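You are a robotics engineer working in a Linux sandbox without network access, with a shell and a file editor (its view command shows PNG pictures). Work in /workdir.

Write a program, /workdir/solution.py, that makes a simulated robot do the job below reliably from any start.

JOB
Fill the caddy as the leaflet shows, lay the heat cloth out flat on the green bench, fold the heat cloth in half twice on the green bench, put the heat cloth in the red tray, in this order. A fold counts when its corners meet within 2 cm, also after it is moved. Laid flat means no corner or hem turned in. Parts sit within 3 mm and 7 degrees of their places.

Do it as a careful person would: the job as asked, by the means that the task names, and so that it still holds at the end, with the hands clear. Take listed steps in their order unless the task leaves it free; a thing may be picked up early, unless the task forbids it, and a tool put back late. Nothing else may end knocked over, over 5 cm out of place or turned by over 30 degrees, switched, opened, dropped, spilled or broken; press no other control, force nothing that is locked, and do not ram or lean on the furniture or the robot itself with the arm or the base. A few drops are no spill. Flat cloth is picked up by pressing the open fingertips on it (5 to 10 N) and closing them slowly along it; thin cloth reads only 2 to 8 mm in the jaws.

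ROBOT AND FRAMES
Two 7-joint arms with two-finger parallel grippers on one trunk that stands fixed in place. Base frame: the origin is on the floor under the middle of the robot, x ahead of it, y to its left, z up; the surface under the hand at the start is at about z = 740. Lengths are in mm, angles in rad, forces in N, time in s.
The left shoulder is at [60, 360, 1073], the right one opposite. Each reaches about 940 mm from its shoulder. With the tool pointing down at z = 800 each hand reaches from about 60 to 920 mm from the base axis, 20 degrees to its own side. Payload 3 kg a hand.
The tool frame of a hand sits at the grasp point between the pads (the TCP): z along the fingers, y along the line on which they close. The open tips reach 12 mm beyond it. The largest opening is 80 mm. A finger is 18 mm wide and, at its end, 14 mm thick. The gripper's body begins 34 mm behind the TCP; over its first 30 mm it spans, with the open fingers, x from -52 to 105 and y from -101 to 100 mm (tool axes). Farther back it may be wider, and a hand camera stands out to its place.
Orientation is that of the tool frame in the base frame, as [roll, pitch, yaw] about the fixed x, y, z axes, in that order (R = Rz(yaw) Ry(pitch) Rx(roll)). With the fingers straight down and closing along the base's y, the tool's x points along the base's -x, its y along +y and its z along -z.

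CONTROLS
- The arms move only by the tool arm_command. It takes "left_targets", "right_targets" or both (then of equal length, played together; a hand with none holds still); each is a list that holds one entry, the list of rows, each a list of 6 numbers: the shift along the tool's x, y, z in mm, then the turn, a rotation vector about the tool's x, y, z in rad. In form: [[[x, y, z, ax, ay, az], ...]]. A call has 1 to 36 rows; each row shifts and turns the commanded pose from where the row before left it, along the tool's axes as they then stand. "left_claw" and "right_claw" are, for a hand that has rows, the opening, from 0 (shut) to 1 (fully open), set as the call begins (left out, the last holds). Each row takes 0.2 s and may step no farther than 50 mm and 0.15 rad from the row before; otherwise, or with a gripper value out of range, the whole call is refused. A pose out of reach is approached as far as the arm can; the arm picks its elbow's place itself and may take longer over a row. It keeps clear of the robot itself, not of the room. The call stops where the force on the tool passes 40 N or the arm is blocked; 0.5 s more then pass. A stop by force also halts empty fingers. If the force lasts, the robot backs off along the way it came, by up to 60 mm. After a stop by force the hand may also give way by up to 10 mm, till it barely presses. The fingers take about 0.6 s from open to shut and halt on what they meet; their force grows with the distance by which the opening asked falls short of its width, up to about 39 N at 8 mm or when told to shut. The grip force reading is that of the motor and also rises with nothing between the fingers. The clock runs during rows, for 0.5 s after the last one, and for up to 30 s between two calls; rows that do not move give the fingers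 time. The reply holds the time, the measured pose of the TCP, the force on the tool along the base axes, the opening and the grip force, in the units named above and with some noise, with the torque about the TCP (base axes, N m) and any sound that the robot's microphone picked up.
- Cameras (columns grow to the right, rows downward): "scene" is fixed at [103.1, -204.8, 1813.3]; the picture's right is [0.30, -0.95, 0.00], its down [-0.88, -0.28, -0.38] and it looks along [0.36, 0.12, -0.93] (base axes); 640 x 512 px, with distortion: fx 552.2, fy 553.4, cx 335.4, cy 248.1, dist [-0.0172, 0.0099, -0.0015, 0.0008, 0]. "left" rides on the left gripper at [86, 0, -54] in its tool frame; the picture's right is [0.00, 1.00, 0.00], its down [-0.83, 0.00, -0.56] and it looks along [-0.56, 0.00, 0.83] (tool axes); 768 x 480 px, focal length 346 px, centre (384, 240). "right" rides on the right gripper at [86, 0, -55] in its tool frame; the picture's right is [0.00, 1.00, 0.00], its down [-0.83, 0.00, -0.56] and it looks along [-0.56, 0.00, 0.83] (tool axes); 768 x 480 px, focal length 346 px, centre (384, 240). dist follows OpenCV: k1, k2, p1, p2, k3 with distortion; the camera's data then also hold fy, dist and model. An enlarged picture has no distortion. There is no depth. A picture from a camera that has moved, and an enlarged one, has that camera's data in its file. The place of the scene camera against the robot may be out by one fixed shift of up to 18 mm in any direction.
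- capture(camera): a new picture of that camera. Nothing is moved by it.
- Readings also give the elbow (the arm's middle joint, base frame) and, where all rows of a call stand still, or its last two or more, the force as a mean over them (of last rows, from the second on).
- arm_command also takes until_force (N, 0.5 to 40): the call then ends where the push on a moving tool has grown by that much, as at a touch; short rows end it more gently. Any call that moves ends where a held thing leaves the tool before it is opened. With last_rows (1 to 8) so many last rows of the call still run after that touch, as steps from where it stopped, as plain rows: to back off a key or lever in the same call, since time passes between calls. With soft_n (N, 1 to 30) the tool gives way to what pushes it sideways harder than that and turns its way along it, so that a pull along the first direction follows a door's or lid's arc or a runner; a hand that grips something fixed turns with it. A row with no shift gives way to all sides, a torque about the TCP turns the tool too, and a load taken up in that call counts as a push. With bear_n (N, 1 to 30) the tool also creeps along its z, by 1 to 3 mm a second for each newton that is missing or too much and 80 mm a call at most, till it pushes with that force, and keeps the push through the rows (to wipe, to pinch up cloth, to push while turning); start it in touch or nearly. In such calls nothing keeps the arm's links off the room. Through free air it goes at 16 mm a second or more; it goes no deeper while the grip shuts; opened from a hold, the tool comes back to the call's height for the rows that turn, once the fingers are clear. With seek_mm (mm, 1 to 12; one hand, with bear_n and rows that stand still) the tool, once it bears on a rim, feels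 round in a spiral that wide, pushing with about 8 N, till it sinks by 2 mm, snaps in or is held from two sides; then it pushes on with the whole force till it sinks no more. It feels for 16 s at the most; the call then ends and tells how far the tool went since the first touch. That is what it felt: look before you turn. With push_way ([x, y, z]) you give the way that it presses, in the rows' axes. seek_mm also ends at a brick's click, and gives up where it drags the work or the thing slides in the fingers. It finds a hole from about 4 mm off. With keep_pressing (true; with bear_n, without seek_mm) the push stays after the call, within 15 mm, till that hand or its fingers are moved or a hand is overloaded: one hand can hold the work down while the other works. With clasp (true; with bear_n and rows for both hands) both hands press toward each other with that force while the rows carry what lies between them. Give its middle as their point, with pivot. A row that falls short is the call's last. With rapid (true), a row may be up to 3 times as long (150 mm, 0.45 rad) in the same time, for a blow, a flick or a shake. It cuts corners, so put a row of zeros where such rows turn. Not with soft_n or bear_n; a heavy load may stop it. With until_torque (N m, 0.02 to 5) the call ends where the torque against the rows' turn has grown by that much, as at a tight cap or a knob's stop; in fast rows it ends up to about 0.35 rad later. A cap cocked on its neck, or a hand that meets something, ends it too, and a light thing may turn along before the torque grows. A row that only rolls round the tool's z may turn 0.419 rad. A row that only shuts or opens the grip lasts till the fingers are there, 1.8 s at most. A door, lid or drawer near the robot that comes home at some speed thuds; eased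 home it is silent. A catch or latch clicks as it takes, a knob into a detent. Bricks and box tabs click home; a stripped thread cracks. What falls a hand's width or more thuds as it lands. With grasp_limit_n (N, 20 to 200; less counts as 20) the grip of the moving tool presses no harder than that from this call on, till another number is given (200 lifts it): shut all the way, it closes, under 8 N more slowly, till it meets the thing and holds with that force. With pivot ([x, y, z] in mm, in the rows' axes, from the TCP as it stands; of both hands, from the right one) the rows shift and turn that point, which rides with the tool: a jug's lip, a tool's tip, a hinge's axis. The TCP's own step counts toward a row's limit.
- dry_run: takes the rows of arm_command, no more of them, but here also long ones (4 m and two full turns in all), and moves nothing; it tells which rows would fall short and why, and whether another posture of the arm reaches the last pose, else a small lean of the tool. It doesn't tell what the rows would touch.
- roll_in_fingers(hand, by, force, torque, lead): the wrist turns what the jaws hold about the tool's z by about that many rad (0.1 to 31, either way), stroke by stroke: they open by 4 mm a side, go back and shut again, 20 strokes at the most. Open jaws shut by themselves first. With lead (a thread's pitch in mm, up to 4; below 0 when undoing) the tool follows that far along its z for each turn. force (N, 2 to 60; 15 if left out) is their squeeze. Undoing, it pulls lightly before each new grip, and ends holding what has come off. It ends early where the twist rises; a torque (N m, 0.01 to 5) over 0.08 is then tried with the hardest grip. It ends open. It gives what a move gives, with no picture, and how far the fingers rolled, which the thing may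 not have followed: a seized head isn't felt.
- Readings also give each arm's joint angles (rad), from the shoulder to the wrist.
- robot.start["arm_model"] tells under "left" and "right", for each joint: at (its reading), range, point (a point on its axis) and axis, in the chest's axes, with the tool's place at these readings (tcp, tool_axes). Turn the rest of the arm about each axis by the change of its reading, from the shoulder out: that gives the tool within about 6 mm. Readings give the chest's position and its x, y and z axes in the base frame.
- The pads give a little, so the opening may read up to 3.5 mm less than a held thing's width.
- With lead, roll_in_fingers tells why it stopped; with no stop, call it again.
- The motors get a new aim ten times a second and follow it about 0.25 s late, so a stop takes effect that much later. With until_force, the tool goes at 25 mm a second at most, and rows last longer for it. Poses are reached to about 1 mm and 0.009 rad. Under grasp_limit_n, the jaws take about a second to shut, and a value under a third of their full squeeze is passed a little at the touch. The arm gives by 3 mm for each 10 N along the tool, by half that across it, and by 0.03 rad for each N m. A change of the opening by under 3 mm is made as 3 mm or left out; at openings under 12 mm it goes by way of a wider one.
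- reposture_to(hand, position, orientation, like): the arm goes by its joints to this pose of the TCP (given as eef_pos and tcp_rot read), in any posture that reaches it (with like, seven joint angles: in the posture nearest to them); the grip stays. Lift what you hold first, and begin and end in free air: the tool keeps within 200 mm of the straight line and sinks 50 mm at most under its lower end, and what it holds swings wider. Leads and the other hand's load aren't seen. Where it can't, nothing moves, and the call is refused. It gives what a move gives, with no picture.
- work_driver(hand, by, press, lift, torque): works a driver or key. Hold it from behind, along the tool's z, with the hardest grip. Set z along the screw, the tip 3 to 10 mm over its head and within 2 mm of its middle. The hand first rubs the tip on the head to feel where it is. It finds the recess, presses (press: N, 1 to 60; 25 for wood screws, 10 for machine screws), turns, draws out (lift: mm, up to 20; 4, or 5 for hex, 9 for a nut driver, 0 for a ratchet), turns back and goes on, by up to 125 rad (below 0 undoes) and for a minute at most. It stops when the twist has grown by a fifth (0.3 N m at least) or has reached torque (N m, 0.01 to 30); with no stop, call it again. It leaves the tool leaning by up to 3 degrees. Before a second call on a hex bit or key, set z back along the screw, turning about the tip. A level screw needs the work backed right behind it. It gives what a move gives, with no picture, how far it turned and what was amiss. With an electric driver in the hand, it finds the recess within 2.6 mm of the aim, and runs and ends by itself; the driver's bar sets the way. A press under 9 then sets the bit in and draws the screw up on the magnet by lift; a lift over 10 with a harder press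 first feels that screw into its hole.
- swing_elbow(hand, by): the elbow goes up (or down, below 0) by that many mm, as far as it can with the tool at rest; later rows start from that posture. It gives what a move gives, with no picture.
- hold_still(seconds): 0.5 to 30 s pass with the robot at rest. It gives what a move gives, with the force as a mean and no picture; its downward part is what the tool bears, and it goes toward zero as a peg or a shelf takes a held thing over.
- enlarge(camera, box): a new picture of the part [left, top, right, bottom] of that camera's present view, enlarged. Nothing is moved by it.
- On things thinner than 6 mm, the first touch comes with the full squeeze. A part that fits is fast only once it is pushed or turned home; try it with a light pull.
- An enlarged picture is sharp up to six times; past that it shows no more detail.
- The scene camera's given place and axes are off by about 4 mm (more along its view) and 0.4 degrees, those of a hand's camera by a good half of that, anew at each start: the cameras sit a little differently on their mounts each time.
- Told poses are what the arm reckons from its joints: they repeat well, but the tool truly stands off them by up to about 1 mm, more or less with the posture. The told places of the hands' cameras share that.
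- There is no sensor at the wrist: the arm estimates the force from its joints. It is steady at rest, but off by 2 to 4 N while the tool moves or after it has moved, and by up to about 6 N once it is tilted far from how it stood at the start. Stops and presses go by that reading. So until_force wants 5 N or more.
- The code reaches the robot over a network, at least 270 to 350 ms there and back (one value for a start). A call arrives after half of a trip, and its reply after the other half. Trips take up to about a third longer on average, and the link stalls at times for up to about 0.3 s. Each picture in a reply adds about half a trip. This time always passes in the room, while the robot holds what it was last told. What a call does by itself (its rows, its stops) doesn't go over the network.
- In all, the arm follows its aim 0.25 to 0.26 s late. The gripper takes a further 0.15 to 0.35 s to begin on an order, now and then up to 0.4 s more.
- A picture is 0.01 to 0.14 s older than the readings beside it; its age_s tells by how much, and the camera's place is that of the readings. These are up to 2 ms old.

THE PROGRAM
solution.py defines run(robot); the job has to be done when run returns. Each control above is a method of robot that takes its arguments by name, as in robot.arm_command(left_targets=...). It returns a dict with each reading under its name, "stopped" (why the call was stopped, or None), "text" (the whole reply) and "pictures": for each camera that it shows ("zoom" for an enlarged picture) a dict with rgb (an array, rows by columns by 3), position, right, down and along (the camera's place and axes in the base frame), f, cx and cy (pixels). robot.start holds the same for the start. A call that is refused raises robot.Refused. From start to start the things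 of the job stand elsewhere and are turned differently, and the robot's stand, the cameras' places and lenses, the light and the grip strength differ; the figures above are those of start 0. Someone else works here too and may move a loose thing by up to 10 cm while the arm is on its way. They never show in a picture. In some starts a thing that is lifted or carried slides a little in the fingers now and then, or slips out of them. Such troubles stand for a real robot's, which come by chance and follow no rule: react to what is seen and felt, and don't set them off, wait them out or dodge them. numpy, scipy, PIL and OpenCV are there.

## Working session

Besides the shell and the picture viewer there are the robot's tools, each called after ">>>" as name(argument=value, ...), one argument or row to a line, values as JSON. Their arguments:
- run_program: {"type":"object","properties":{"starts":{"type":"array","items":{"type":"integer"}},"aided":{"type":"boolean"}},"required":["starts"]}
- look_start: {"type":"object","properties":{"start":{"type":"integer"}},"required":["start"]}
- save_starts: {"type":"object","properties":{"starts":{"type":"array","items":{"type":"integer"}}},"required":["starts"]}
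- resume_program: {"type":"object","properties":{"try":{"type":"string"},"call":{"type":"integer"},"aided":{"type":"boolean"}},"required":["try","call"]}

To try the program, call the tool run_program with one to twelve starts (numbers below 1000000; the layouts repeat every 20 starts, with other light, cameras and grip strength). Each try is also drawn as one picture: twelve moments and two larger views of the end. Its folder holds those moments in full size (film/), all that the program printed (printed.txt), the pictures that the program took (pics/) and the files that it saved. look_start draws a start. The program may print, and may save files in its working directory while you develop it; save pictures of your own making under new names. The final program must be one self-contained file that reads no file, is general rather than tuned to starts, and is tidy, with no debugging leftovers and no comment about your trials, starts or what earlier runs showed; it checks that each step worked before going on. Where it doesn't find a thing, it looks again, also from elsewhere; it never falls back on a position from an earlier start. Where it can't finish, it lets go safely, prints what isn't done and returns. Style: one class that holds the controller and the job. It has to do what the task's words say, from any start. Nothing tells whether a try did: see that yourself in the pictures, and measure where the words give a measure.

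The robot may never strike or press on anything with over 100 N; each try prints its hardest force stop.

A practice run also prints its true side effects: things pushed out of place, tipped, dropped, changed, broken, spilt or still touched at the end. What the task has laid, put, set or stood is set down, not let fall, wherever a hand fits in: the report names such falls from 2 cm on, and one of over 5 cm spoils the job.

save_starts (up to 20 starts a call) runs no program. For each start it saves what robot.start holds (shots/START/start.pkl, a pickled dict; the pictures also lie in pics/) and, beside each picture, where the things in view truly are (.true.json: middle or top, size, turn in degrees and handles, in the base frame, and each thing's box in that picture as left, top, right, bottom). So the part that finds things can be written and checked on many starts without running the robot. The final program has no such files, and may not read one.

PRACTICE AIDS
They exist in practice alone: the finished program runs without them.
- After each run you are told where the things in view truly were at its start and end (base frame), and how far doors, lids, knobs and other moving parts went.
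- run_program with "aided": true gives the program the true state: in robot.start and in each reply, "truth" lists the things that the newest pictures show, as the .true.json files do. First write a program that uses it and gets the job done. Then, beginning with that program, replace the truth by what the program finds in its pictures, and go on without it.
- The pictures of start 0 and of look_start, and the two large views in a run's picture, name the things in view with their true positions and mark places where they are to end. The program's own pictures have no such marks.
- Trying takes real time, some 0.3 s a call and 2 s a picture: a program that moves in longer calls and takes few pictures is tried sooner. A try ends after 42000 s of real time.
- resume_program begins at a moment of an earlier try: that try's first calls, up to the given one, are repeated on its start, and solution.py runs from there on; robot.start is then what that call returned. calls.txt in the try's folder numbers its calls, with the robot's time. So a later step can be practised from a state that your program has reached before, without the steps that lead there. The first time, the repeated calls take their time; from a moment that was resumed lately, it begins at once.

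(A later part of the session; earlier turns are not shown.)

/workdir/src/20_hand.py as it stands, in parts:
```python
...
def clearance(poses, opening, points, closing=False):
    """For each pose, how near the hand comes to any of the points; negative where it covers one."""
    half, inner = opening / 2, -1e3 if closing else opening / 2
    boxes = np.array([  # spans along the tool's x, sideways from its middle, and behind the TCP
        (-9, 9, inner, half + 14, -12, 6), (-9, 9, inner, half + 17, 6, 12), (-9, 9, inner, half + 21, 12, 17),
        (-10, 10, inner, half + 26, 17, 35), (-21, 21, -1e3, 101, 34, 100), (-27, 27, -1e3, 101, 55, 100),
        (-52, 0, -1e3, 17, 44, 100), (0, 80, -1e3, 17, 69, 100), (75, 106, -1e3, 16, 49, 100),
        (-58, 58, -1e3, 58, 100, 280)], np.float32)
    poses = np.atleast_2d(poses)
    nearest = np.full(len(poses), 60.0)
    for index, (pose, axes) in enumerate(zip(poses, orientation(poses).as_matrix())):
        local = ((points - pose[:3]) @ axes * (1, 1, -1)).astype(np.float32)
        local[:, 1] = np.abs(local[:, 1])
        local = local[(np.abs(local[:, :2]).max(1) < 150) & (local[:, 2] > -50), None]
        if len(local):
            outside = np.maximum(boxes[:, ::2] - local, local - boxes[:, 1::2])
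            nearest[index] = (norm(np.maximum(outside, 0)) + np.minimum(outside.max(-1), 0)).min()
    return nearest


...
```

>>> run_program(
  starts=[250,254,256,260,263,267,273,275,280,283,287,295],
  aided=true,
)

```text
start 250: the program ran to its end; ended at 1421 s after 538 calls; force stops 1, the hardest at 59 N; side effects: none; picture: runs/140_start250/film.png
truly, at the start (base frame, mm): wooden caddy middle [469.0, 394.0, 757.0], turned 88.0 degrees; green stringer tube middle [564.0, 405.0, 797.0], turned -91.0 degrees; red stringer tube middle [566.0, 348.0, 797.0], turned -87.0 degrees; blue stringer tube middle [515.0, 185.0, 797.0], turned -56.0 degrees; black stringer tube middle [507.0, 238.0, 797.0], turned -64.0 degrees; short candle middle [290.0, 386.0, 779.0], turned -112.0 degrees; short candle middle [366.0, 433.0, 779.0], turned -116.0 degrees; candle block middle [412.0, 204.0, 765.0], turned -146.0 degrees; glue bottle middle [269.0, 276.0, 784.0], turned 101.0 degrees; heat cloth middle [508.0, -64.0, 759.0], its own corners [[496.0, -2.0, 741.0], [446.0, -122.0, 747.0], [509.0, -206.0, 741.0], [565.0, 8.0, 741.0]], 30% lying open; green bench top [570.0, -7.0, 740.0], turned 90.0 degrees; kit tray top [440.0, -385.0, 744.0], turned -90.0 degrees; leaflet middle [708.0, 362.0, 873.0], turned -87.0 degrees; red tray middle [440.0, -385.0, 755.0], turned -90.0 degrees
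truly, at the end (base frame, mm): wooden caddy middle [469.0, 391.0, 757.0], turned 87.0 degrees; green stringer tube middle [444.0, 455.0, 805.0], turned -94.0 degrees; red stringer tube middle [438.0, 330.0, 805.0], turned -89.0 degrees; blue stringer tube middle [442.0, 414.0, 805.0], turned -60.0 degrees; black stringer tube middle [441.0, 371.0, 805.0], turned -68.0 degrees; short candle middle [494.0, 330.0, 787.0], turned -113.0 degrees; short candle middle [496.0, 370.0, 787.0], turned -119.0 degrees; candle block middle [498.0, 408.0, 773.0], turned 178.0 degrees; glue bottle middle [501.0, 449.0, 792.0], turned 144.0 degrees; heat cloth middle [597.0, -62.0, 750.0], its own corners [[438.0, -116.0, 741.0], [543.0, -75.0, 763.0], [703.0, -51.0, 756.0], [496.0, -67.0, 783.0]], 34% lying open; green bench top [570.0, -7.0, 740.0], turned 90.0 degrees; kit tray top [441.0, -386.0, 744.0], turned -90.0 degrees; red tray middle [441.0, -386.0, 755.0], turned -90.0 degrees; leaflet middle [708.0, 362.0, 873.0], turned -87.0 degrees

start 254: the program ran to its end; ended at 1210 s after 484 calls; force stops 0; side effects: none; picture: runs/140_start254/film.png
truly, at the start (base frame, mm): wooden caddy middle [510.0, 473.0, 757.0], turned 88.0 degrees; green stringer tube middle [600.0, 276.0, 797.0], turned -82.0 degrees; red stringer tube middle [542.0, 294.0, 797.0], turned -83.0 degrees; blue stringer tube middle [667.0, 150.0, 797.0], turned -113.0 degrees; black stringer tube middle [661.0, 247.0, 797.0], turned -76.0 degrees; short candle middle [417.0, 463.0, 779.0], turned -115.0 degrees; short candle middle [429.0, 338.0, 779.0], turned -78.0 degrees; candle block middle [605.0, 424.0, 765.0], turned 99.0 degrees; glue bottle middle [537.0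, 239.0, 784.0], turned 91.0 degrees; heat cloth middle [547.0, -54.0, 759.0], its own corners [[515.0, 38.0, 748.0], [447.0, -61.0, 751.0], [546.0, -197.0, 741.0], [639.0, -23.0, 741.0]], 34% lying open; green bench top [670.0, -7.0, 740.0], turned 90.0 degrees; kit tray top [540.0, -385.0, 744.0], turned -90.0 degrees; leaflet middle [850.0, 299.0, 873.0], turned -101.0 degrees; red tray middle [540.0, -385.0, 755.0], turned -90.0 degrees
truly, at the end (base frame, mm): wooden caddy middle [513.0, 470.0, 757.0], turned 86.0 degrees; green stringer tube middle [489.0, 535.0, 805.0], turned -85.0 degrees; red stringer tube middle [481.0, 408.0, 805.0], turned -88.0 degrees; blue stringer tube middle [486.0, 493.0, 805.0], turned -118.0 degrees; black stringer tube middle [483.0, 451.0, 805.0], turned -80.0 degrees; short candle middle [539.0, 449.0, 787.0], turned 69.0 degrees; short candle middle [537.0, 408.0, 787.0], turned -76.0 degrees; candle block middle [541.0, 487.0, 773.0], turned 86.0 degrees; glue bottle middle [546.0, 528.0, 792.0], turned 90.0 degrees; heat cloth middle [522.0, -81.0, 742.0], its own corners [[666.0, 90.0, 747.0], [339.0, 61.0, 741.0], [372.0, -257.0, 744.0], [686.0, -220.0, 741.0]], 94% lying open; green bench top [670.0, -7.0, 740.0], turned 90.0 degrees; kit tray top [543.0, -383.0, 744.0], turned -88.0 degrees; red tray middle [543.0, -383.0, 755.0], turned -88.0 degrees

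start 256: the program ran to its end; ended at 1220 s after 467 calls; force stops 0; side effects: none; picture: runs/140_start256/film.png
truly, at the start (base frame, mm): wooden caddy middle [520.0, 327.0, 757.0], turned -82.0 degrees; green stringer tube middle [617.0, 415.0, 797.0], turned -101.0 degrees; red stringer tube middle [622.0, 293.0, 797.0], turned -71.0 degrees; blue stringer tube middle [617.0, 201.0, 797.0], turned -62.0 degrees; black stringer tube middle [615.0, 124.0, 797.0], turned -69.0 degrees; short candle middle [412.0, 465.0, 779.0], turned -113.0 degrees; short candle middle [356.0, 261.0, 779.0], turned -127.0 degrees; candle block middle [559.0, 172.0, 765.0], turned -37.0 degrees; glue bottle middle [445.0, 543.0, 784.0], turned 109.0 degrees; heat cloth middle [537.0, -25.0, 759.0], its own corners [[526.0, 71.0, 747.0], [455.0, -52.0, 741.0], [498.0, -168.0, 741.0], [672.0, 14.0, 741.0]], 30% lying open; green bench top [670.0, -7.0, 740.0], turned 90.0 degrees; kit tray top [540.0, -385.0, 744.0], turned -90.0 degrees; leaflet middle [829.0, 302.0, 873.0], turned -99.0 degrees; red tray middle [540.0, -385.0, 755.0], turned -90.0 degrees
truly, at the end (base frame, mm): wooden caddy middle [518.0, 331.0, 757.0], turned -83.0 degrees; green stringer tube middle [553.0, 273.0, 805.0], turned -104.0 degrees; red stringer tube middle [538.0, 398.0, 805.0], turned -75.0 degrees; blue stringer tube middle [548.0, 314.0, 805.0], turned -64.0 degrees; black stringer tube middle [543.0, 356.0, 805.0], turned -71.0 degrees; short candle middle [488.0, 347.0, 787.0], turned -149.0 degrees; short candle middle [483.0, 387.0, 787.0], turned -130.0 degrees; candle block middle [492.0, 309.0, 773.0], turned -82.0 degrees; glue bottle middle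 [497.0, 269.0, 792.0], turned 106.0 degrees; heat cloth middle [555.0, -117.0, 742.0], its own corners [[735.0, -265.0, 741.0], [696.0, 60.0, 741.0], [375.0, 30.0, 741.0], [414.0, -275.0, 741.0]], 94% lying open; green bench top [670.0, -7.0, 740.0], turned 90.0 degrees; kit tray top [541.0, -390.0, 744.0], turned -90.0 degrees; red tray middle [541.0, -390.0, 755.0], turned -90.0 degrees

start 260: the program ran to its end; ended at 1634 s after 617 calls; force stops 0; side effects: heat cloth on the floor; picture: runs/140_start260/film.png
truly, at the start (base frame, mm): wooden caddy middle [434.0, 250.0, 757.0], turned 25.0 degrees; green stringer tube middle [587.0, 342.0, 797.0], turned -83.0 degrees; red stringer tube middle [608.0, 216.0, 797.0], turned -75.0 degrees; blue stringer tube middle [428.0, 53.0, 797.0], turned -102.0 degrees; black stringer tube middle [591.0, 126.0, 797.0], turned -124.0 degrees; short candle middle [283.0, 350.0, 779.0], turned -97.0 degrees; short candle middle [257.0, 141.0, 779.0], turned -62.0 degrees; candle block middle [532.0, 37.0, 765.0], turned -132.0 degrees; glue bottle middle [347.0, -111.0, 784.0], turned 85.0 degrees; heat cloth middle [491.0, -115.0, 759.0], its own corners [[451.0, -11.0, 741.0], [424.0, -156.0, 753.0], [492.0, -268.0, 753.0], [606.0, -71.0, 741.0]], 37% lying open; green bench top [570.0, -107.0, 740.0], turned 90.0 degrees; kit tray top [440.0, -485.0, 744.0], turned -90.0 degrees; leaflet middle [771.0, 85.0, 873.0], turned -80.0 degrees; red tray middle [440.0, -485.0, 755.0], turned -90.0 degrees
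truly, at the end (base frame, mm): wooden caddy middle [432.0, 249.0, 757.0], turned 23.0 degrees; green stringer tube middle [479.0, 299.0, 805.0], turned -84.0 degrees; red stringer tube middle [362.0, 250.0, 805.0], turned -77.0 degrees; blue stringer tube middle [440.0, 282.0, 805.0], turned -105.0 degrees; black stringer tube middle [401.0, 267.0, 805.0], turned -126.0 degrees; short candle middle [425.0, 216.0, 787.0], turned -119.0 degrees; short candle middle [386.0, 200.0, 787.0], turned -66.0 degrees; candle block middle [459.0, 230.0, 773.0], turned -157.0 degrees; glue bottle middle [499.0, 246.0, 792.0], turned 85.0 degrees; heat cloth middle [221.0, -212.0, 20.0], its own corners [[204.0, -253.0, 4.0], [208.0, -233.0, 1.0], [140.0, -184.0, 4.0], [326.0, -277.0, 13.0]], 25% lying open; green bench top [570.0, -107.0, 740.0], turned 90.0 degrees; kit tray top [441.0, -487.0, 744.0], turned -90.0 degrees; red tray middle [441.0, -487.0, 755.0], turned -90.0 degrees

start 263: the program ran to its end; ended at 1189 s after 462 calls; force stops 0; side effects: none; picture: runs/140_start263/film.png
truly, at the start (base frame, mm): wooden caddy middle [455.0, 296.0, 757.0], turned -107.0 degrees; green stringer tube middle [437.0, 440.0, 797.0], turned -109.0 degrees; red stringer tube middle [579.0, 364.0, 797.0], turned -104.0 degrees; blue stringer tube middle [564.0, 216.0, 797.0], turned -107.0 degrees; black stringer tube middle [669.0, 171.0, 797.0], turned -62.0 degrees; short candle middle [345.0, 414.0, 779.0], turned -54.0 degrees; short candle middle [426.0, 501.0, 779.0], turned -60.0 degrees; candle block middle [261.0, 315.0, 765.0], turned -32.0 degrees; glue bottle middle [310.0, 159.0, 784.0], turned 168.0 degrees; heat cloth middle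 [496.0, 13.0, 762.0], its own corners [[455.0, 98.0, 749.0], [431.0, -33.0, 743.0], [518.0, -133.0, 741.0], [519.0, 81.0, 741.0]], 29% lying open; green bench top [570.0, 43.0, 740.0], turned 90.0 degrees; kit tray top [440.0, -335.0, 744.0], turned -90.0 degrees; leaflet middle [713.0, 423.0, 873.0], turned -91.0 degrees; red tray middle [440.0, -335.0, 755.0], turned -90.0 degrees
truly, at the end (base frame, mm): wooden caddy middle [456.0, 299.0, 757.0], turned -108.0 degrees; green stringer tube middle [463.0, 230.0, 805.0], turned -112.0 degrees; red stringer tube middle [502.0, 350.0, 805.0], turned -107.0 degrees; blue stringer tube middle [476.0, 270.0, 805.0], turned -111.0 degrees; black stringer tube middle [489.0, 310.0, 805.0], turned -66.0 degrees; short candle middle [448.0, 364.0, 787.0], turned 25.0 degrees; short candle middle [435.0, 325.0, 787.0], turned -92.0 degrees; candle block middle [424.0, 289.0, 773.0], turned -108.0 degrees; glue bottle middle [410.0, 251.0, 792.0], turned 155.0 degrees; heat cloth middle [536.0, -112.0, 753.0], its own corners [[391.0, 33.0, 752.0], [490.0, -62.0, 744.0], [665.0, -179.0, 745.0], [582.0, -120.0, 741.0]], 32% lying open; green bench top [570.0, 43.0, 740.0], turned 90.0 degrees; kit tray top [441.0, -339.0, 744.0], turned -90.0 degrees; red tray middle [441.0, -339.0, 755.0], turned -90.0 degrees; leaflet middle [713.0, 423.0, 873.0], turned -91.0 degrees

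start 267: the program ran to its end; ended at 1245 s after 471 calls; force stops 0; side effects: none; picture: runs/140_start267/film.png
truly, at the start (base frame, mm): wooden caddy middle [425.0, 160.0, 757.0], turned -64.0 degrees; green stringer tube middle [485.0, 374.0, 797.0], turned -62.0 degrees; red stringer tube middle [593.0, 285.0, 797.0], turned -114.0 degrees; blue stringer tube middle [574.0, 229.0, 797.0], turned -60.0 degrees; black stringer tube middle [553.0, 113.0, 797.0], turned -92.0 degrees; short candle middle [424.0, 359.0, 779.0], turned -79.0 degrees; short candle middle [279.0, 314.0, 779.0], turned -125.0 degrees; candle block middle [618.0, 75.0, 765.0], turned 82.0 degrees; glue bottle middle [507.0, 304.0, 784.0], turned 15.0 degrees; heat cloth middle [498.0, -114.0, 763.0], its own corners [[503.0, -33.0, 741.0], [423.0, -134.0, 741.0], [492.0, -257.0, 741.0], [569.0, -38.0, 741.0]], 26% lying open; green bench top [570.0, -57.0, 740.0], turned 90.0 degrees; leaflet middle [774.0, 292.0, 873.0], turned -85.0 degrees; red tray middle [440.0, -435.0, 755.0], turned -90.0 degrees
truly, at the end (base frame, mm): wooden caddy middle [439.0, 155.0, 757.0], turned -60.0 degrees; green stringer tube middle [494.0, 114.0, 805.0], turned -56.0 degrees; red stringer tube middle [431.0, 224.0, 805.0], turned -108.0 degrees; blue stringer tube middle [474.0, 151.0, 805.0], turned -55.0 degrees; black stringer tube middle [453.0, 188.0, 805.0], turned -88.0 degrees; short candle middle [405.0, 158.0, 787.0], turned -73.0 degrees; short candle middle [385.0, 194.0, 787.0], turned 154.0 degrees; candle block middle [423.0, 125.0, 773.0], turned 120.0 degrees; glue bottle middle [444.0, 88.0, 792.0], turned 22.0 degrees; heat cloth middle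 [538.0, -149.0, 742.0], its own corners [[731.0, -283.0, 741.0], [672.0, 25.0, 741.0], [349.0, -17.0, 741.0], [406.0, -321.0, 752.0]], 95% lying open; green bench top [570.0, -57.0, 740.0], turned 90.0 degrees; kit tray top [439.0, -437.0, 744.0], turned -90.0 degrees; red tray middle [439.0, -437.0, 755.0], turned -90.0 degrees; leaflet middle [774.0, 292.0, 873.0], turned -85.0 degrees

start 273: the program ran to its end; ended at 1241 s after 470 calls; force stops 0; side effects: none; picture: runs/140_start273/film.png
truly, at the start (base frame, mm): wooden caddy middle [434.0, 157.0, 757.0], turned -64.0 degrees; green stringer tube middle [513.0, 323.0, 797.0], turned -61.0 degrees; red stringer tube middle [577.0, 330.0, 797.0], turned -77.0 degrees; blue stringer tube middle [555.0, 254.0, 797.0], turned -76.0 degrees; black stringer tube middle [595.0, 169.0, 797.0], turned -117.0 degrees; short candle middle [292.0, 378.0, 779.0], turned -63.0 degrees; short candle middle [433.0, 374.0, 779.0], turned -110.0 degrees; candle block middle [311.0, 76.0, 765.0], turned -175.0 degrees; glue bottle middle [300.0, 159.0, 784.0], turned -57.0 degrees; heat cloth middle [472.0, -73.0, 758.0], its own corners [[408.0, 42.0, 742.0], [391.0, -91.0, 744.0], [483.0, -220.0, 741.0], [561.0, 18.0, 741.0]], 36% lying open; green bench top [570.0, -57.0, 740.0], turned 90.0 degrees; leaflet middle [757.0, 215.0, 873.0], turned -94.0 degrees; red tray middle [440.0, -435.0, 755.0], turned -90.0 degrees
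truly, at the end (base frame, mm): wooden caddy middle [439.0, 158.0, 757.0], turned -65.0 degrees; green stringer tube middle [492.0, 113.0, 805.0], turned -61.0 degrees; red stringer tube middle [437.0, 226.0, 805.0], turned -75.0 degrees; blue stringer tube middle [474.0, 151.0, 805.0], turned -76.0 degrees; black stringer tube middle [456.0, 190.0, 805.0], turned -119.0 degrees; short candle middle [388.0, 200.0, 787.0], turned -155.0 degrees; short candle middle [406.0, 164.0, 787.0], turned -107.0 degrees; candle block middle [422.0, 128.0, 773.0], turned -154.0 degrees; glue bottle middle [440.0, 92.0, 792.0], turned -56.0 degrees; heat cloth middle [433.0, -222.0, 747.0], its own corners [[528.0, -324.0, 751.0], [577.0, -176.0, 743.0], [277.0, -58.0, 741.0], [553.0, -180.0, 742.0]], 43% lying open; green bench top [570.0, -57.0, 740.0], turned 90.0 degrees; kit tray top [442.0, -440.0, 744.0], turned -90.0 degrees; red tray middle [442.0, -440.0, 755.0], turned -90.0 degrees; leaflet middle [757.0, 215.0, 873.0], turned -94.0 degrees

start 275: the program ran to its end; ended at 1232 s after 475 calls; force stops 1, the hardest at 58 N; side effects: none; picture: runs/140_start275/film.png
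truly, at the start (base frame, mm): wooden caddy middle [396.0, 235.0, 757.0], turned -165.0 degrees; green stringer tube middle [642.0, 458.0, 797.0], turned -66.0 degrees; red stringer tube middle [553.0, 395.0, 797.0], turned -90.0 degrees; blue stringer tube middle [550.0, 313.0, 797.0], turned -81.0 degrees; black stringer tube middle [554.0, 253.0, 797.0], turned -112.0 degrees; short candle middle [328.0, 518.0, 779.0], turned -118.0 degrees; short candle middle [266.0, 372.0, 779.0], turned -93.0 degrees; candle block middle [416.0, 361.0, 765.0], turned -73.0 degrees; glue bottle middle [415.0, 455.0, 784.0], turned -114.0 degrees; heat cloth middle [448.0, 10.0, 760.0], its own corners [[416.0, 89.0, 767.0], [362.0, -9.0, 745.0], [439.0, -131.0, 741.0], [575.0, 85.0, 741.0]], 34% lying open; green bench top [570.0, 43.0, 740.0], turned 90.0 degrees; kit tray top [440.0, -335.0, 744.0], turned -90.0 degrees; leaflet middle [773.0, 340.0, 873.0], turned -91.0 degrees; red tray middle [440.0, -335.0, 755.0], turned -90.0 degrees
truly, at the end (base frame, mm): wooden caddy middle [402.0, 235.0, 757.0], turned -166.0 degrees; green stringer tube middle [347.0, 193.0, 805.0], turned -67.0 degrees; red stringer tube middle [470.0, 223.0, 805.0], turned -91.0 degrees; blue stringer tube middle [388.0, 203.0, 805.0], turned -81.0 degrees; black stringer tube middle [429.0, 213.0, 805.0], turned -111.0 degrees; short candle middle [453.0, 277.0, 787.0], turned -118.0 degrees; short candle middle [414.0, 267.0, 787.0], turned 3.0 degrees; candle block middle [377.0, 258.0, 773.0], turned -76.0 degrees; glue bottle middle [337.0, 249.0, 792.0], turned -115.0 degrees; heat cloth middle [546.0, -38.0, 745.0], its own corners [[677.0, -119.0, 768.0], [552.0, 31.0, 743.0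], [528.0, 193.0, 754.0], [384.0, -95.0, 741.0]], 49% lying open; green bench top [570.0, 43.0, 740.0], turned 90.0 degrees; kit tray top [440.0, -335.0, 744.0], turned -90.0 degrees; red tray middle [440.0, -335.0, 755.0], turned -90.0 degrees; leaflet middle [773.0, 340.0, 873.0], turned -91.0 degrees

start 280: the program ran to its end; ended at 1222 s after 480 calls; force stops 1, the hardest at 60 N; side effects: none; picture: runs/140_start280/film.png
truly, at the start (base frame, mm): wooden caddy middle [434.0, 250.0, 757.0], turned 25.0 degrees; green stringer tube middle [587.0, 342.0, 797.0], turned -82.0 degrees; red stringer tube middle [608.0, 216.0, 797.0], turned -75.0 degrees; blue stringer tube middle [428.0, 53.0, 797.0], turned -102.0 degrees; black stringer tube middle [591.0, 126.0, 797.0], turned -124.0 degrees; short candle middle [283.0, 350.0, 779.0], turned -97.0 degrees; short candle middle [257.0, 141.0, 779.0], turned -62.0 degrees; candle block middle [532.0, 37.0, 765.0], turned -132.0 degrees; glue bottle middle [347.0, -111.0, 784.0], turned 85.0 degrees; heat cloth middle [491.0, -115.0, 759.0], its own corners [[451.0, -11.0, 741.0], [424.0, -156.0, 753.0], [492.0, -268.0, 753.0], [606.0, -71.0, 741.0]], 37% lying open; green bench top [570.0, -107.0, 740.0], turned 90.0 degrees; kit tray top [440.0, -485.0, 744.0], turned -90.0 degrees; leaflet middle [771.0, 85.0, 873.0], turned -80.0 degrees; red tray middle [440.0, -485.0, 755.0], turned -90.0 degrees
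truly, at the end (base frame, mm): wooden caddy middle [430.0, 248.0, 757.0], turned 28.0 degrees; green stringer tube middle [473.0, 302.0, 805.0], turned -79.0 degrees; red stringer tube middle [361.0, 244.0, 805.0], turned -71.0 degrees; blue stringer tube middle [436.0, 283.0, 805.0], turned -88.0 degrees; black stringer tube middle [399.0, 264.0, 805.0], turned -121.0 degrees; short candle middle [426.0, 215.0, 787.0], turned -107.0 degrees; short candle middle [390.0, 196.0, 787.0], turned -62.0 degrees; candle block middle [460.0, 233.0, 773.0], turned -152.0 degrees; glue bottle middle [497.0, 253.0, 792.0], turned 89.0 degrees; heat cloth middle [498.0, -174.0, 742.0], its own corners [[560.0, 26.0, 742.0], [661.0, -286.0, 743.0], [408.0, -369.0, 741.0], [297.0, -72.0, 752.0]], 87% lying open; green bench top [570.0, -107.0, 740.0], turned 90.0 degrees; kit tray top [441.0, -485.0, 744.0], turned -90.0 degrees; red tray middle [441.0, -485.0, 755.0], turned -90.0 degrees

start 283: the program ran to its end; ended at 1225 s after 476 calls; force stops 0; side effects: none; picture: runs/140_start283/film.png
truly, at the start (base frame, mm): wooden caddy middle [455.0, 296.0, 757.0], turned -107.0 degrees; green stringer tube middle [437.0, 440.0, 797.0], turned -109.0 degrees; red stringer tube middle [579.0, 364.0, 797.0], turned -104.0 degrees; blue stringer tube middle [564.0, 216.0, 797.0], turned -107.0 degrees; black stringer tube middle [669.0, 171.0, 797.0], turned -62.0 degrees; short candle middle [345.0, 414.0, 779.0], turned -54.0 degrees; short candle middle [427.0, 501.0, 779.0], turned -60.0 degrees; candle block middle [261.0, 315.0, 765.0], turned -32.0 degrees; glue bottle middle [310.0, 158.0, 784.0], turned 168.0 degrees; heat cloth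 middle [496.0, 13.0, 762.0], its own corners [[455.0, 98.0, 749.0], [431.0, -33.0, 743.0], [518.0, -133.0, 741.0], [519.0, 81.0, 741.0]], 29% lying open; green bench top [570.0, 43.0, 740.0], turned 90.0 degrees; kit tray top [440.0, -335.0, 744.0], turned -90.0 degrees; leaflet middle [714.0, 423.0, 873.0], turned -91.0 degrees; red tray middle [440.0, -335.0, 755.0], turned -90.0 degrees
truly, at the end (base frame, mm): wooden caddy middle [458.0, 302.0, 757.0], turned -109.0 degrees; green stringer tube middle [463.0, 234.0, 805.0], turned -113.0 degrees; red stringer tube middle [505.0, 352.0, 805.0], turned -109.0 degrees; blue stringer tube middle [477.0, 273.0, 805.0], turned -113.0 degrees; black stringer tube middle [491.0, 313.0, 805.0], turned -67.0 degrees; short candle middle [451.0, 368.0, 787.0], turned 31.0 degrees; short candle middle [438.0, 329.0, 787.0], turned -92.0 degrees; candle block middle [426.0, 293.0, 773.0], turned -109.0 degrees; glue bottle middle [411.0, 256.0, 792.0], turned 149.0 degrees; heat cloth middle [445.0, -113.0, 750.0], its own corners [[394.0, 83.0, 744.0], [473.0, -170.0, 741.0], [538.0, -199.0, 742.0], [604.0, -98.0, 741.0]], 37% lying open; green bench top [570.0, 43.0, 740.0], turned 90.0 degrees; kit tray top [441.0, -335.0, 744.0], turned -90.0 degrees; red tray middle [441.0, -335.0, 755.0], turned -90.0 degrees; leaflet middle [714.0, 423.0, 873.0], turned -91.0 degrees

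start 287: the program ran to its end; ended at 1747 s after 767 calls; force stops 1, the hardest at 44 N; side effects: none; picture: runs/140_start287/film.png
truly, at the start (base frame, mm): wooden caddy middle [425.0, 160.0, 757.0], turned -64.0 degrees; green stringer tube middle [485.0, 374.0, 797.0], turned -62.0 degrees; red stringer tube middle [593.0, 285.0, 797.0], turned -114.0 degrees; blue stringer tube middle [574.0, 229.0, 797.0], turned -60.0 degrees; black stringer tube middle [553.0, 113.0, 797.0], turned -92.0 degrees; short candle middle [424.0, 359.0, 779.0], turned -79.0 degrees; short candle middle [279.0, 314.0, 779.0], turned -125.0 degrees; candle block middle [618.0, 75.0, 765.0], turned 82.0 degrees; glue bottle middle [507.0, 304.0, 784.0], turned 15.0 degrees; heat cloth middle [498.0, -114.0, 763.0], its own corners [[503.0, -33.0, 741.0], [423.0, -134.0, 741.0], [492.0, -257.0, 741.0], [569.0, -38.0, 741.0]], 26% lying open; green bench top [570.0, -57.0, 740.0], turned 90.0 degrees; kit tray top [440.0, -435.0, 744.0], turned -90.0 degrees; leaflet middle [774.0, 292.0, 873.0], turned -85.0 degrees; red tray middle [440.0, -435.0, 755.0], turned -90.0 degrees
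truly, at the end (base frame, mm): wooden caddy middle [422.0, 164.0, 757.0], turned -66.0 degrees; green stringer tube middle [473.0, 118.0, 805.0], turned -65.0 degrees; red stringer tube middle [649.0, 292.0, 751.0], turned -155.0 degrees; blue stringer tube middle [456.0, 157.0, 805.0], turned -62.0 degrees; black stringer tube middle [389.0, 226.0, 785.0], turned -126.0 degrees; short candle middle [388.0, 170.0, 787.0], turned -125.0 degrees; short candle middle [372.0, 207.0, 787.0], turned 143.0 degrees; candle block middle [404.0, 135.0, 773.0], turned 114.0 degrees; glue bottle middle [420.0, 97.0, 792.0], turned 15.0 degrees; heat cloth middle [498.0, -114.0, 763.0], its own corners [[503.0, -33.0, 741.0], [423.0, -134.0, 741.0], [492.0, -257.0, 741.0], [569.0, -38.0, 741.0]], 26% lying open; green bench top [570.0, -57.0, 740.0], turned 90.0 degrees; kit tray top [440.0, -435.0, 744.0], turned -90.0 degrees; red tray middle [440.0, -435.0, 755.0], turned -90.0 degrees; leaflet middle [774.0, 292.0, 873.0], turned -85.0 degrees

start 295: the program ran to its end; ended at 1145 s after 425 calls; force stops 0; side effects: heat cloth on the floor; picture: runs/140_start295/film.png
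truly, at the start (base frame, mm): wooden caddy middle [396.0, 235.0, 757.0], turned -165.0 degrees; green stringer tube middle [642.0, 458.0, 797.0], turned -66.0 degrees; red stringer tube middle [553.0, 395.0, 797.0], turned -90.0 degrees; blue stringer tube middle [550.0, 313.0, 797.0], turned -81.0 degrees; black stringer tube middle [554.0, 252.0, 797.0], turned -112.0 degrees; short candle middle [328.0, 518.0, 779.0], turned -118.0 degrees; short candle middle [266.0, 372.0, 779.0], turned -93.0 degrees; candle block middle [417.0, 360.0, 765.0], turned -73.0 degrees; glue bottle middle [415.0, 455.0, 784.0], turned -114.0 degrees; heat cloth middle [448.0, 10.0, 760.0], its own corners [[416.0, 89.0, 767.0], [362.0, -9.0, 745.0], [439.0, -132.0, 741.0], [575.0, 84.0, 741.0]], 34% lying open; green bench top [570.0, 43.0, 740.0], turned 90.0 degrees; leaflet middle [773.0, 340.0, 873.0], turned -91.0 degrees
truly, at the end (base frame, mm): wooden caddy middle [396.0, 233.0, 757.0], turned -166.0 degrees; green stringer tube middle [341.0, 190.0, 805.0], turned -69.0 degrees; red stringer tube middle [464.0, 220.0, 805.0], turned -89.0 degrees; blue stringer tube middle [382.0, 200.0, 805.0], turned -82.0 degrees; black stringer tube middle [424.0, 210.0, 805.0], turned -112.0 degrees; short candle middle [448.0, 275.0, 787.0], turned -124.0 degrees; short candle middle [408.0, 264.0, 787.0], turned 5.0 degrees; candle block middle [371.0, 255.0, 773.0], turned -76.0 degrees; glue bottle middle [330.0, 246.0, 792.0], turned -113.0 degrees; green bench top [570.0, 43.0, 740.0], turned 90.0 degrees; kit tray top [441.0, -335.0, 744.0], turned -90.0 degrees; red tray middle [441.0, -335.0, 755.0], turned -90.0 degrees; leaflet middle [773.0, 340.0, 873.0], turned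 -91.0 degrees
```

```bash
cd /workdir; dev/S2.sh 140 | sed 's/\(!stop \)\{4,\}/!stops /g' | cut -c1-260; for d in runs/140_start*; do echo ${d##*start}; grep "\] stack\|\] ragged\|FOLDED\|\] soft" $d/log.txt | sed 's/np.float32//g' | cut -c1-150; done
```

```text
250 C268 |343: .3 hch .8 hcc !stop r r hch .8 r r H+26 r H+26 !slip !slip .2 Q-30 .2 hh |1382: UNF dev time limit
254 !slip !slip C387 |464: .3 hch .8 hhc .8 hhc r r r r r r r r r r UNF dev time limit
256 C262 |339: .3 hcc H+7 r H+7 !slip Q-37 hc |972: hch !slip .7 hcc r UNF dev time limit
260 C303 |377: .4 hch hcc r r r hcc r r r r r r H+15 r H+14 !slip UNF the cloth was not found
263 C354 |431: .3 hch .8 hcc r H+5 !slip !slip Q-41 hc |1148: UNF dev time limit
267 C312 |388: hcc !slip r H+11 !stop !slip !slip !slip Q-15 hc |1059: .3 hhh .8 hcc UNF dev time limit
273 C361 |437: .4 hcc r r H+10 !slip Q-227 hc |1138: .4 hch UNF dev time limit
275 C290 |366: .4 hcc r |565: H+13 r H+12 !slip .2 Q-29 .2 hc |1133: .3 hhc UNF dev time limit
280 !slip C328 |404: .4 hch hcc r r r r r hcc r r r .9 r r .9 r UNF dev time limit
283 C316 |393: .3 hch .8 hcc H+5 !slip Q+36 r Q+32 hc |1113: .2 hhc UNF dev time limit
287 UNF the red part could not be put in the caddy
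295 !slip C357 |435: .4 hcc r H+15 !slip !stop UNF the cloth was not found
250
[889] FOLDED 330.0 True [169. 170. 337. 341.] [7.0, 10.0] ('', [5, 26])
[934] FOLDED 330.0 True [167. 170. 339. 343.] [8.0, 10.0] ('', [6, 26])
[940] ragged 76 [375.  41.] 139 11.01
[943] ragged 77 [ 402. -295.] -130 6.55
[979] soft 5.4 4.8
[1013] stack 60 45 [ -2   0 -21 -16] [ 1  0  1 13] [ 9 10  1 14] 22 21 4.2
[1019] ragged 78 [481.  -5.] 110 28.26
[1057] stack 160 45 [-12   0  -6 -28] [-18   0 -17  -3] [ 0  7  3 16] 29 28 3.9
[1063] ragged 79 [481.  -5.] 110 7.98
[1101] stack 110 45 [-11   0  -5 -28] [-19   0 -18  -3] [ 0  4  3 15] 30 28 3.9
[1106] ragged 80 [481.  -5.] 110 27.82
[1144] stack 60 45 [-11   0  -5 -28] [-19   0 -18  -3] [ 0  4  3 14] 30 28 3.9
[1149] ragged 81 [481.  -5.] 110 34.68
[1187] stack 160 45 [-10   0  -4 -27] [-20   0 -19  -3] [ 0  3  3 14] 30 27 3.9
[1193] ragged 82 [481.  -5.] 110 4.35
[1231] stack 110 45 [-10   0  -4 -27] [-20   0 -19  -3] [ 0  3  3 14] 30 27 3.9
[1237] ragged 83 [481.  -5.] 110 4.05
[1274] stack 60 45 [-10   0  -4 -27] [-20   0 -19  -3] [ 0  2  3 13] 29 27 3.9
[1280] ragged 84 [481.  -5.] 110 7.54
[1312] FOLDED 165.0 False [ 82. 141. 172. 190.] [6.0, 15.0] ([[0, 0, 8], [-3, -19, 3], [23, -17, 17], [3, -23, 0]], [30])
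254
256
[513] FOLDED 330.0 True [167. 167. 332. 339.] [10.0, 4.0] ('', [6, 7])
[562] FOLDED 330.0 True [165. 167. 336. 341.] [9.800018310546875, 4.0] ('', [6, 7])
[567] ragged 52 [ 570. -235.] -41 3.71
[571] ragged 53 [540. 105.] 50 7.97
[607] soft 5.5 4.9
[636] stack 0 -45 [  1   0  -3 -11] [0 0 3 7] [0 2 5 5] 14 14 4.4
[642] ragged 54 [576.  -8.] 110 11.95
[676] stack 0 -45 [-1  0  0 -7] [ 2  0 -2  4] [0 1 5 5] 10 10 4.4
[682] ragged 55 [576.  -8.] 110 7.48
[716] stack 0 -45 [ -7   0  -5 -49] [  2   0 -24 -59] [ 0  1  4 36] 84 76 3.9
[722] ragged 56 [576.  -8.] 110 5.18
[757] stack 0 -45 [  -6    0   -9 -129] [  3   0 -37 -70] [ 0  1 10 18] 147 146 3.9
[762] ragged 57 [576.  -8.] 110 3.48
[797] stack 0 -45 [  -6    0   -9 -141] [  3   0 -36 -85] [ 0  1  8 19] 166 165 3.9
[803] ragged 58 [576.  -8.] 110 3.9
[838] stack 0 -45 [  -6    0   -9 -142] [  3   0 -36 -85] [ 0  1  8 20] 167 166 3.9
[844] ragged 59 [576.  -8.] 110 4.51
[878] stack 0 -45 [  -6    0   -8 -143] [  3   0 -36 -86] [ 0  1  5 19] 168 167 3.9
[884] ragged 60 [576.  -8.] 110 5.37
[916] FOLDED 165.0 False [161. 169. 180. 186.] [4.0] ('', [6, 37])
260
[1118] FOLDED 330.0 True [169. 170. 338. 340.] [10.0, 8.0] ('', [8, 15])
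[1164] FOLDED 330.0 True [169. 170. 338. 339.] [12.0, 8.0] ('', [8, 14])
[1170] ragged 88 [368.  53.] 157 12.01
[1173] ragged 89 [ 491. -260.] -113 7.13
[1212] soft 5.9 3.8
[1245] stack 160 45 [ 0  0 -3 -5] [0 0 1 3] [ 0  2  2 13] 14 6 4.8
[1251] ragged 90 [ 476. -104.] 110 8.04
[1288] stack 110 45 [-121    0    5   87] [30  0 20 35] [-728 -737 -740 -737] 208 208 4.2
[1294] ragged 91 [ 476. -104.] 110 inf
[1330] stack 60 45 [-121    0    5   87] [30  0 20 35] [-728 -737 -740 -737] 208 208 4.2
[1336] ragged 92 [ 476. -104.] 110 inf
[1376] stack 160 45 [-121    0    5   87] [30  0 20 35] [-728 -737 -740 -737] 208 208 4.2
[1381] ragged 93 [ 476. -104.] 110 0.25
[1419] stack 110 45 [-121    0    5   87] [30  0 20 35] [-728 -737 -740 -737] 208 208 4.2
[1425] ragged 94 [ 476. -104.] 110 0.55
[1462] stack 60 45 [-121    0    5   87] [30  0 20 35] [-728 -737 -740 -737] 208 208 4.2
[1468] ragged 95 [ 476. -104.] 110 0.56
[1506] stack 160 45 [-121    0    5   87] [30  0 20 35] [-728 -737 -740 -737] 208 208 4.2
[1512] ragged 96 [ 476. -104.] 110 0.57
263
[710] FOLDED 330.0 True [169. 171. 339. 339.] [9.0, 6.0] ('', [4, 5])
[715] ragged 63 [ 393. -227.] -140 14.27
[719] ragged 64 [418. 105.] 130 6.34
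[759] soft 5.3 5.0
[791] stack 160 45 [ 7  0  7 -4] [-14   0  -8  -4] [0 0 2 8] 17 16 5.1
[797] ragged 65 [470.  43.] 110 14.31
[834] stack 110 45 [ -5   0   4 -10] [ 3  0 -6  0] [ 0  8 11 13] 17 15 4.8
[840] ragged 66 [470.  43.] 110 14.8
[877] stack 60 45 [-13   0   6 -12] [ 3  0 -7 -1] [0 0 3 6] 21 21 4.8
[883] ragged 67 [470.  43.] 110 15.42
[922] stack 160 45 [-11   0   5 -19] [  0   0 -10   1] [ 0  9 12  7] 27 27 4.6
[927] ragged 68 [470.  43.] 110 17.06
[965] stack 110 45 [-12   0   7 -31] [ -1   0  -8 -10] [0 5 8 3] 39 38 4.2
[970] ragged 69 [470.  43.] 110 11.17
[1007] stack 60 45 [-12   0   7 -34] [ -1   0  -8 -11] [0 5 9 2] 42 41 4.2
[1013] ragged 70 [470.  43.] 110 11.71
[1051] stack 160 45 [-12   0   7 -34] [ -1   0  -8 -11] [0 5 8 2] 42 41 4.2
[1056] ragged 71 [470.  43.] 110 11.07
[1087] FOLDED 165.0 False [168. 168. 171. 185.] [12.0] ([[0, 0, 1], [15, -17, 3], [-21, 2, 8], [-10, 7, 5]], [41])
267
[607] FOLDED 330.0 True [166. 169. 335. 338.] [9.0, 6.0] ('', [9, 11])
[612] ragged 52 [408.  -3.] 149 2.35
[616] ragged 53 [ 496. -330.] -121 12.56
[653] soft 5.9 6.9
[685] stack 110 45 [-5  0  6 -8] [ 4  0 -7 -4] [ 3  9  7 10] 17 16 5.1
[691] ragged 54 [481. -86.] 110 13.95
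[729] stack 60 45 [ -9   0   7 -11] [ 3  0 -4  2] [ 1 11 10  9] 20 19 4.7
[735] ragged 55 [481. -86.] 110 57.05
[774] stack 160 45 [ -4   0   9 -13] [-1  0 -6  2] [ 0 11  8  7] 24 24 4.7
[780] ragged 56 [481. -86.] 110 34.38
[824] stack 110 45 [-13   0  10 -14] [  0   0 -10  -4] [1 6 1 7] 25 25 4.3
[829] ragged 57 [481. -86.] 110 9.94
[868] stack 60 45 [-12   0  12 -24] [ -3   0  -8 -15] [1 7 1 6] 37 36 3.5
[874] ragged 58 [481. -86.] 110 28.53
[912] stack 160 45 [-11   0  13 -56] [  -6    0   -3 -105] [1 6 1 6] 124 123 3.5
[918] ragged 59 [481. -86.] 110 42.88
[956] stack 110 45 [-11   0  13 -35] [  -8    0   -3 -122] [2 6 1 3] 128 128 3.5
[962] ragged 60 [481. -86.] 110 40.75
[994] FOLDED 165.0 False [166. 167. 168. 185.] [14.0, 10.0] ('', [14, 15])
273
[700] FOLDED 330.0 True [170. 171. 336. 342.] [7.0, 6.0] ('', [8, 10])
[705] ragged 62 [ 620. -288.] -19 6.11
[708] ragged 63 [468.  17.] 71 8.2
[738] soft 6.1 4.6
[770] stack 110 45 [-5  0 17 11] [  2   0 -11 -12] [0 0 1 5] 25 25 5.7
[776] ragged 64 [476. -89.] 110 28.99
[814] stack 60 45 [-5  0 15  8] [  1   0  -8 -11] [0 1 3 5] 22 22 5.2
[819] ragged 65 [476. -89.] 110 25.5
[858] stack 160 45 [-225    0   -7  -38] [-101    0   21   31] [0 1 0 0] 249 249 4.4
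[864] ragged 66 [476. -89.] 110 21.01
[902] stack 110 45 [-188    0  -53  -60] [-138    0   35    4] [0 1 0 0] 234 234 4.4
[908] ragged 67 [476. -89.] 110 23.49
[945] stack 60 45 [-187    0  -59  -63] [-138    0   35    4] [0 1 0 5] 232 232 4.4
[951] ragged 68 [476. -89.] 110 46.87
[989] stack 160 45 [-188    0  -62  -66] [-138    0   35    4] [0 1 0 5] 233 233 4.4
[995] ragged 69 [476. -89.] 110 29.72
[1033] stack 110 45 [-185    0  -68  -68] [-137    0   33    4] [0 3 0 4] 231 231 4.4
[1038] ragged 70 [476. -89.] 110 25.55
[1074] FOLDED 165.0 False [139. 200. 201. 212.] [21.0] ([[472, -202, 741], [407, -213, 744], [531, -403, 741], [464, -237, 741]], [36, 62, 66, 179, 20
275
[655] FOLDED 330.0 True [168. 171. 337. 338.] [5.0, 10.0] ('', [7, 13])
[705] FOLDED 330.0 True [166. 170. 338. 340.] [5.0, 9.0] ('', [6, 12])
[710] ragged 60 [323. -29.] 158 2.54
[714] ragged 61 [631. 104.] 69 5.87
[747] soft 5.5 6.5
[779] stack 160 45 [ 0  0  5 -1] [ 4  0 -5  4] [0 2 5 7] 12 11 4.4
[785] ragged 62 [460. -11.] 120 9.72
[821] stack 110 45 [ 0  0  1 -2] [ 5  0 -2  6] [ 0  2 10 11] 13 9 4.2
[827] ragged 63 [460. -11.] 120 5.23
[864] stack 60 45 [3 0 5 1] [ 2  0 -4  3] [0 2 7 8] 10 8 4.0
[869] ragged 64 [460. -11.] 120 5.52
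[906] stack 160 45 [-1  0  7 -3] [  3   0 -10   5] [0 1 7 7] 18 18 4.0
[912] ragged 65 [460. -11.] 120 13.64
[949] stack 110 45 [-3  0  9  5] [  5   0 -10  -5] [0 3 5 6] 19 19 4.0
[955] ragged 66 [460. -11.] 120 14.26
[992] stack 60 45 [-16   0   4  -8] [ 3  0 -8 -9] [0 0 7 6] 24 23 3.7
[997] ragged 67 [460. -11.] 120 14.92
[1034] stack 160 45 [-15   0   9   1] [-13   0   5   1] [0 0 5 7] 30 29 3.5
[1040] ragged 68 [460. -11.] 120 23.28
[1070] FOLDED 165.0 False [146. 155. 171. 173.] [19.0, 19.0] ([[0, 0, 8], [-6, 6, 5], [1, -1, 0], [10, -18, 0]], [29])
280
283
[625] FOLDED 330.0 True [167. 169. 337. 337.] [9.0, 5.0] ('', [3, 5])
[630] ragged 53 [ 397. -230.] -139 10.72
[634] ragged 54 [418. 101.] 131 7.41
[668] soft 5.9 4.6
[699] stack 60 45 [-25   0  -8 -27] [-121    0    2    9] [0 0 1 0] 130 130 5.0
[705] ragged 55 [475.  46.] 110 28.31
[744] stack 160 45 [ 82   0  -7 -23] [-94   0  -6 -36] [0 0 1 4] 125 125 3.9
[750] ragged 56 [475.  46.] 110 13.93
[787] stack 110 45 [ 91   0  -6 -26] [-87   0  -6 -37] [0 0 1 2] 127 127 3.9
[793] ragged 57 [475.  46.] 110 inf
[830] stack 60 45 [ 91   0  -7 -27] [-87   0  -7 -36] [0 0 1 1] 128 128 3.9
[836] ragged 58 [475.  46.] 110 inf
[874] stack 160 45 [ 91   0  -7 -26] [-87   0  -7 -35] [0 0 1 0] 128 128 3.9
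[879] ragged 59 [475.  46.] 110 inf
[917] stack 110 45 [ 93   0  -7 -28] [-85   0  -6 -37] [0 0 1 0] 130 130 3.9
[923] ragged 60 [475.  46.] 110 inf
[960] stack 60 45 [ 94   0  -6 -29] [-85   0  -6 -37] [0 0 1 0] 132 132 3.9
[965] ragged 61 [475.  46.] 110 inf
[997] FOLDED 165.0 True [163. 164. 169. 172.] [21.0] ('', [10, 36])
[1044] FOLDED 165.0 True [163. 166. 171. 176.] [19.0, 6.0] ('', [10, 32])
[1050] ragged 68 [373. -16.] 136 20.76
[1052] ragged 69 [526.  -5.] 46 27.01
287
295
[661] FOLDED 330.0 True [169. 171. 336. 339.] [7.0, 8.0] ('', [10, 15])
[666] ragged 59 [304. -42.] 153 2.53
[670] ragged 60 [625.  57.] 62 9.11
[708] soft 5.5 6.9
[739] stack 60 45 [ 17   0  38 102] [40  0  3 35] [-695 -698 -694 -694] 108 108 4.8
[745] ragged 61 [460. -11.] 120 inf
[782] stack 160 45 [ 17   0  38 102] [40  0  3 35] [-695 -698 -694 -694] 108 108 4.8
[788] ragged 62 [460. -11.] 120 inf
[825] stack 110 45 [ 17   0  38 102] [40  0  3 35] [-695 -698 -694 -694] 108 108 4.8
[831] ragged 63 [460. -11.] 120 inf
[867] stack 60 45 [ 17   0  38 102] [40  0  3 35] [-695 -698 -694 -694] 108 108 4.8
[873] ragged 64 [460. -11.] 120 inf
[910] stack 160 45 [ 17   0  38 102] [40  0  3 35] [-695 -698 -694 -694] 108 108 4.8
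[916] ragged 65 [460. -11.] 120 inf
[953] stack 110 45 [ 17   0  38 102] [40  0  3 35] [-695 -698 -694 -694] 108 108 4.8
[959] ragged 66 [460. -11.] 120 inf
[996] stack 60 45 [ 17   0  38 102] [40  0  3 35] [-695 -698 -694 -694] 108 108 4.8
[1001] ragged 67 [460. -11.] 120 inf
```

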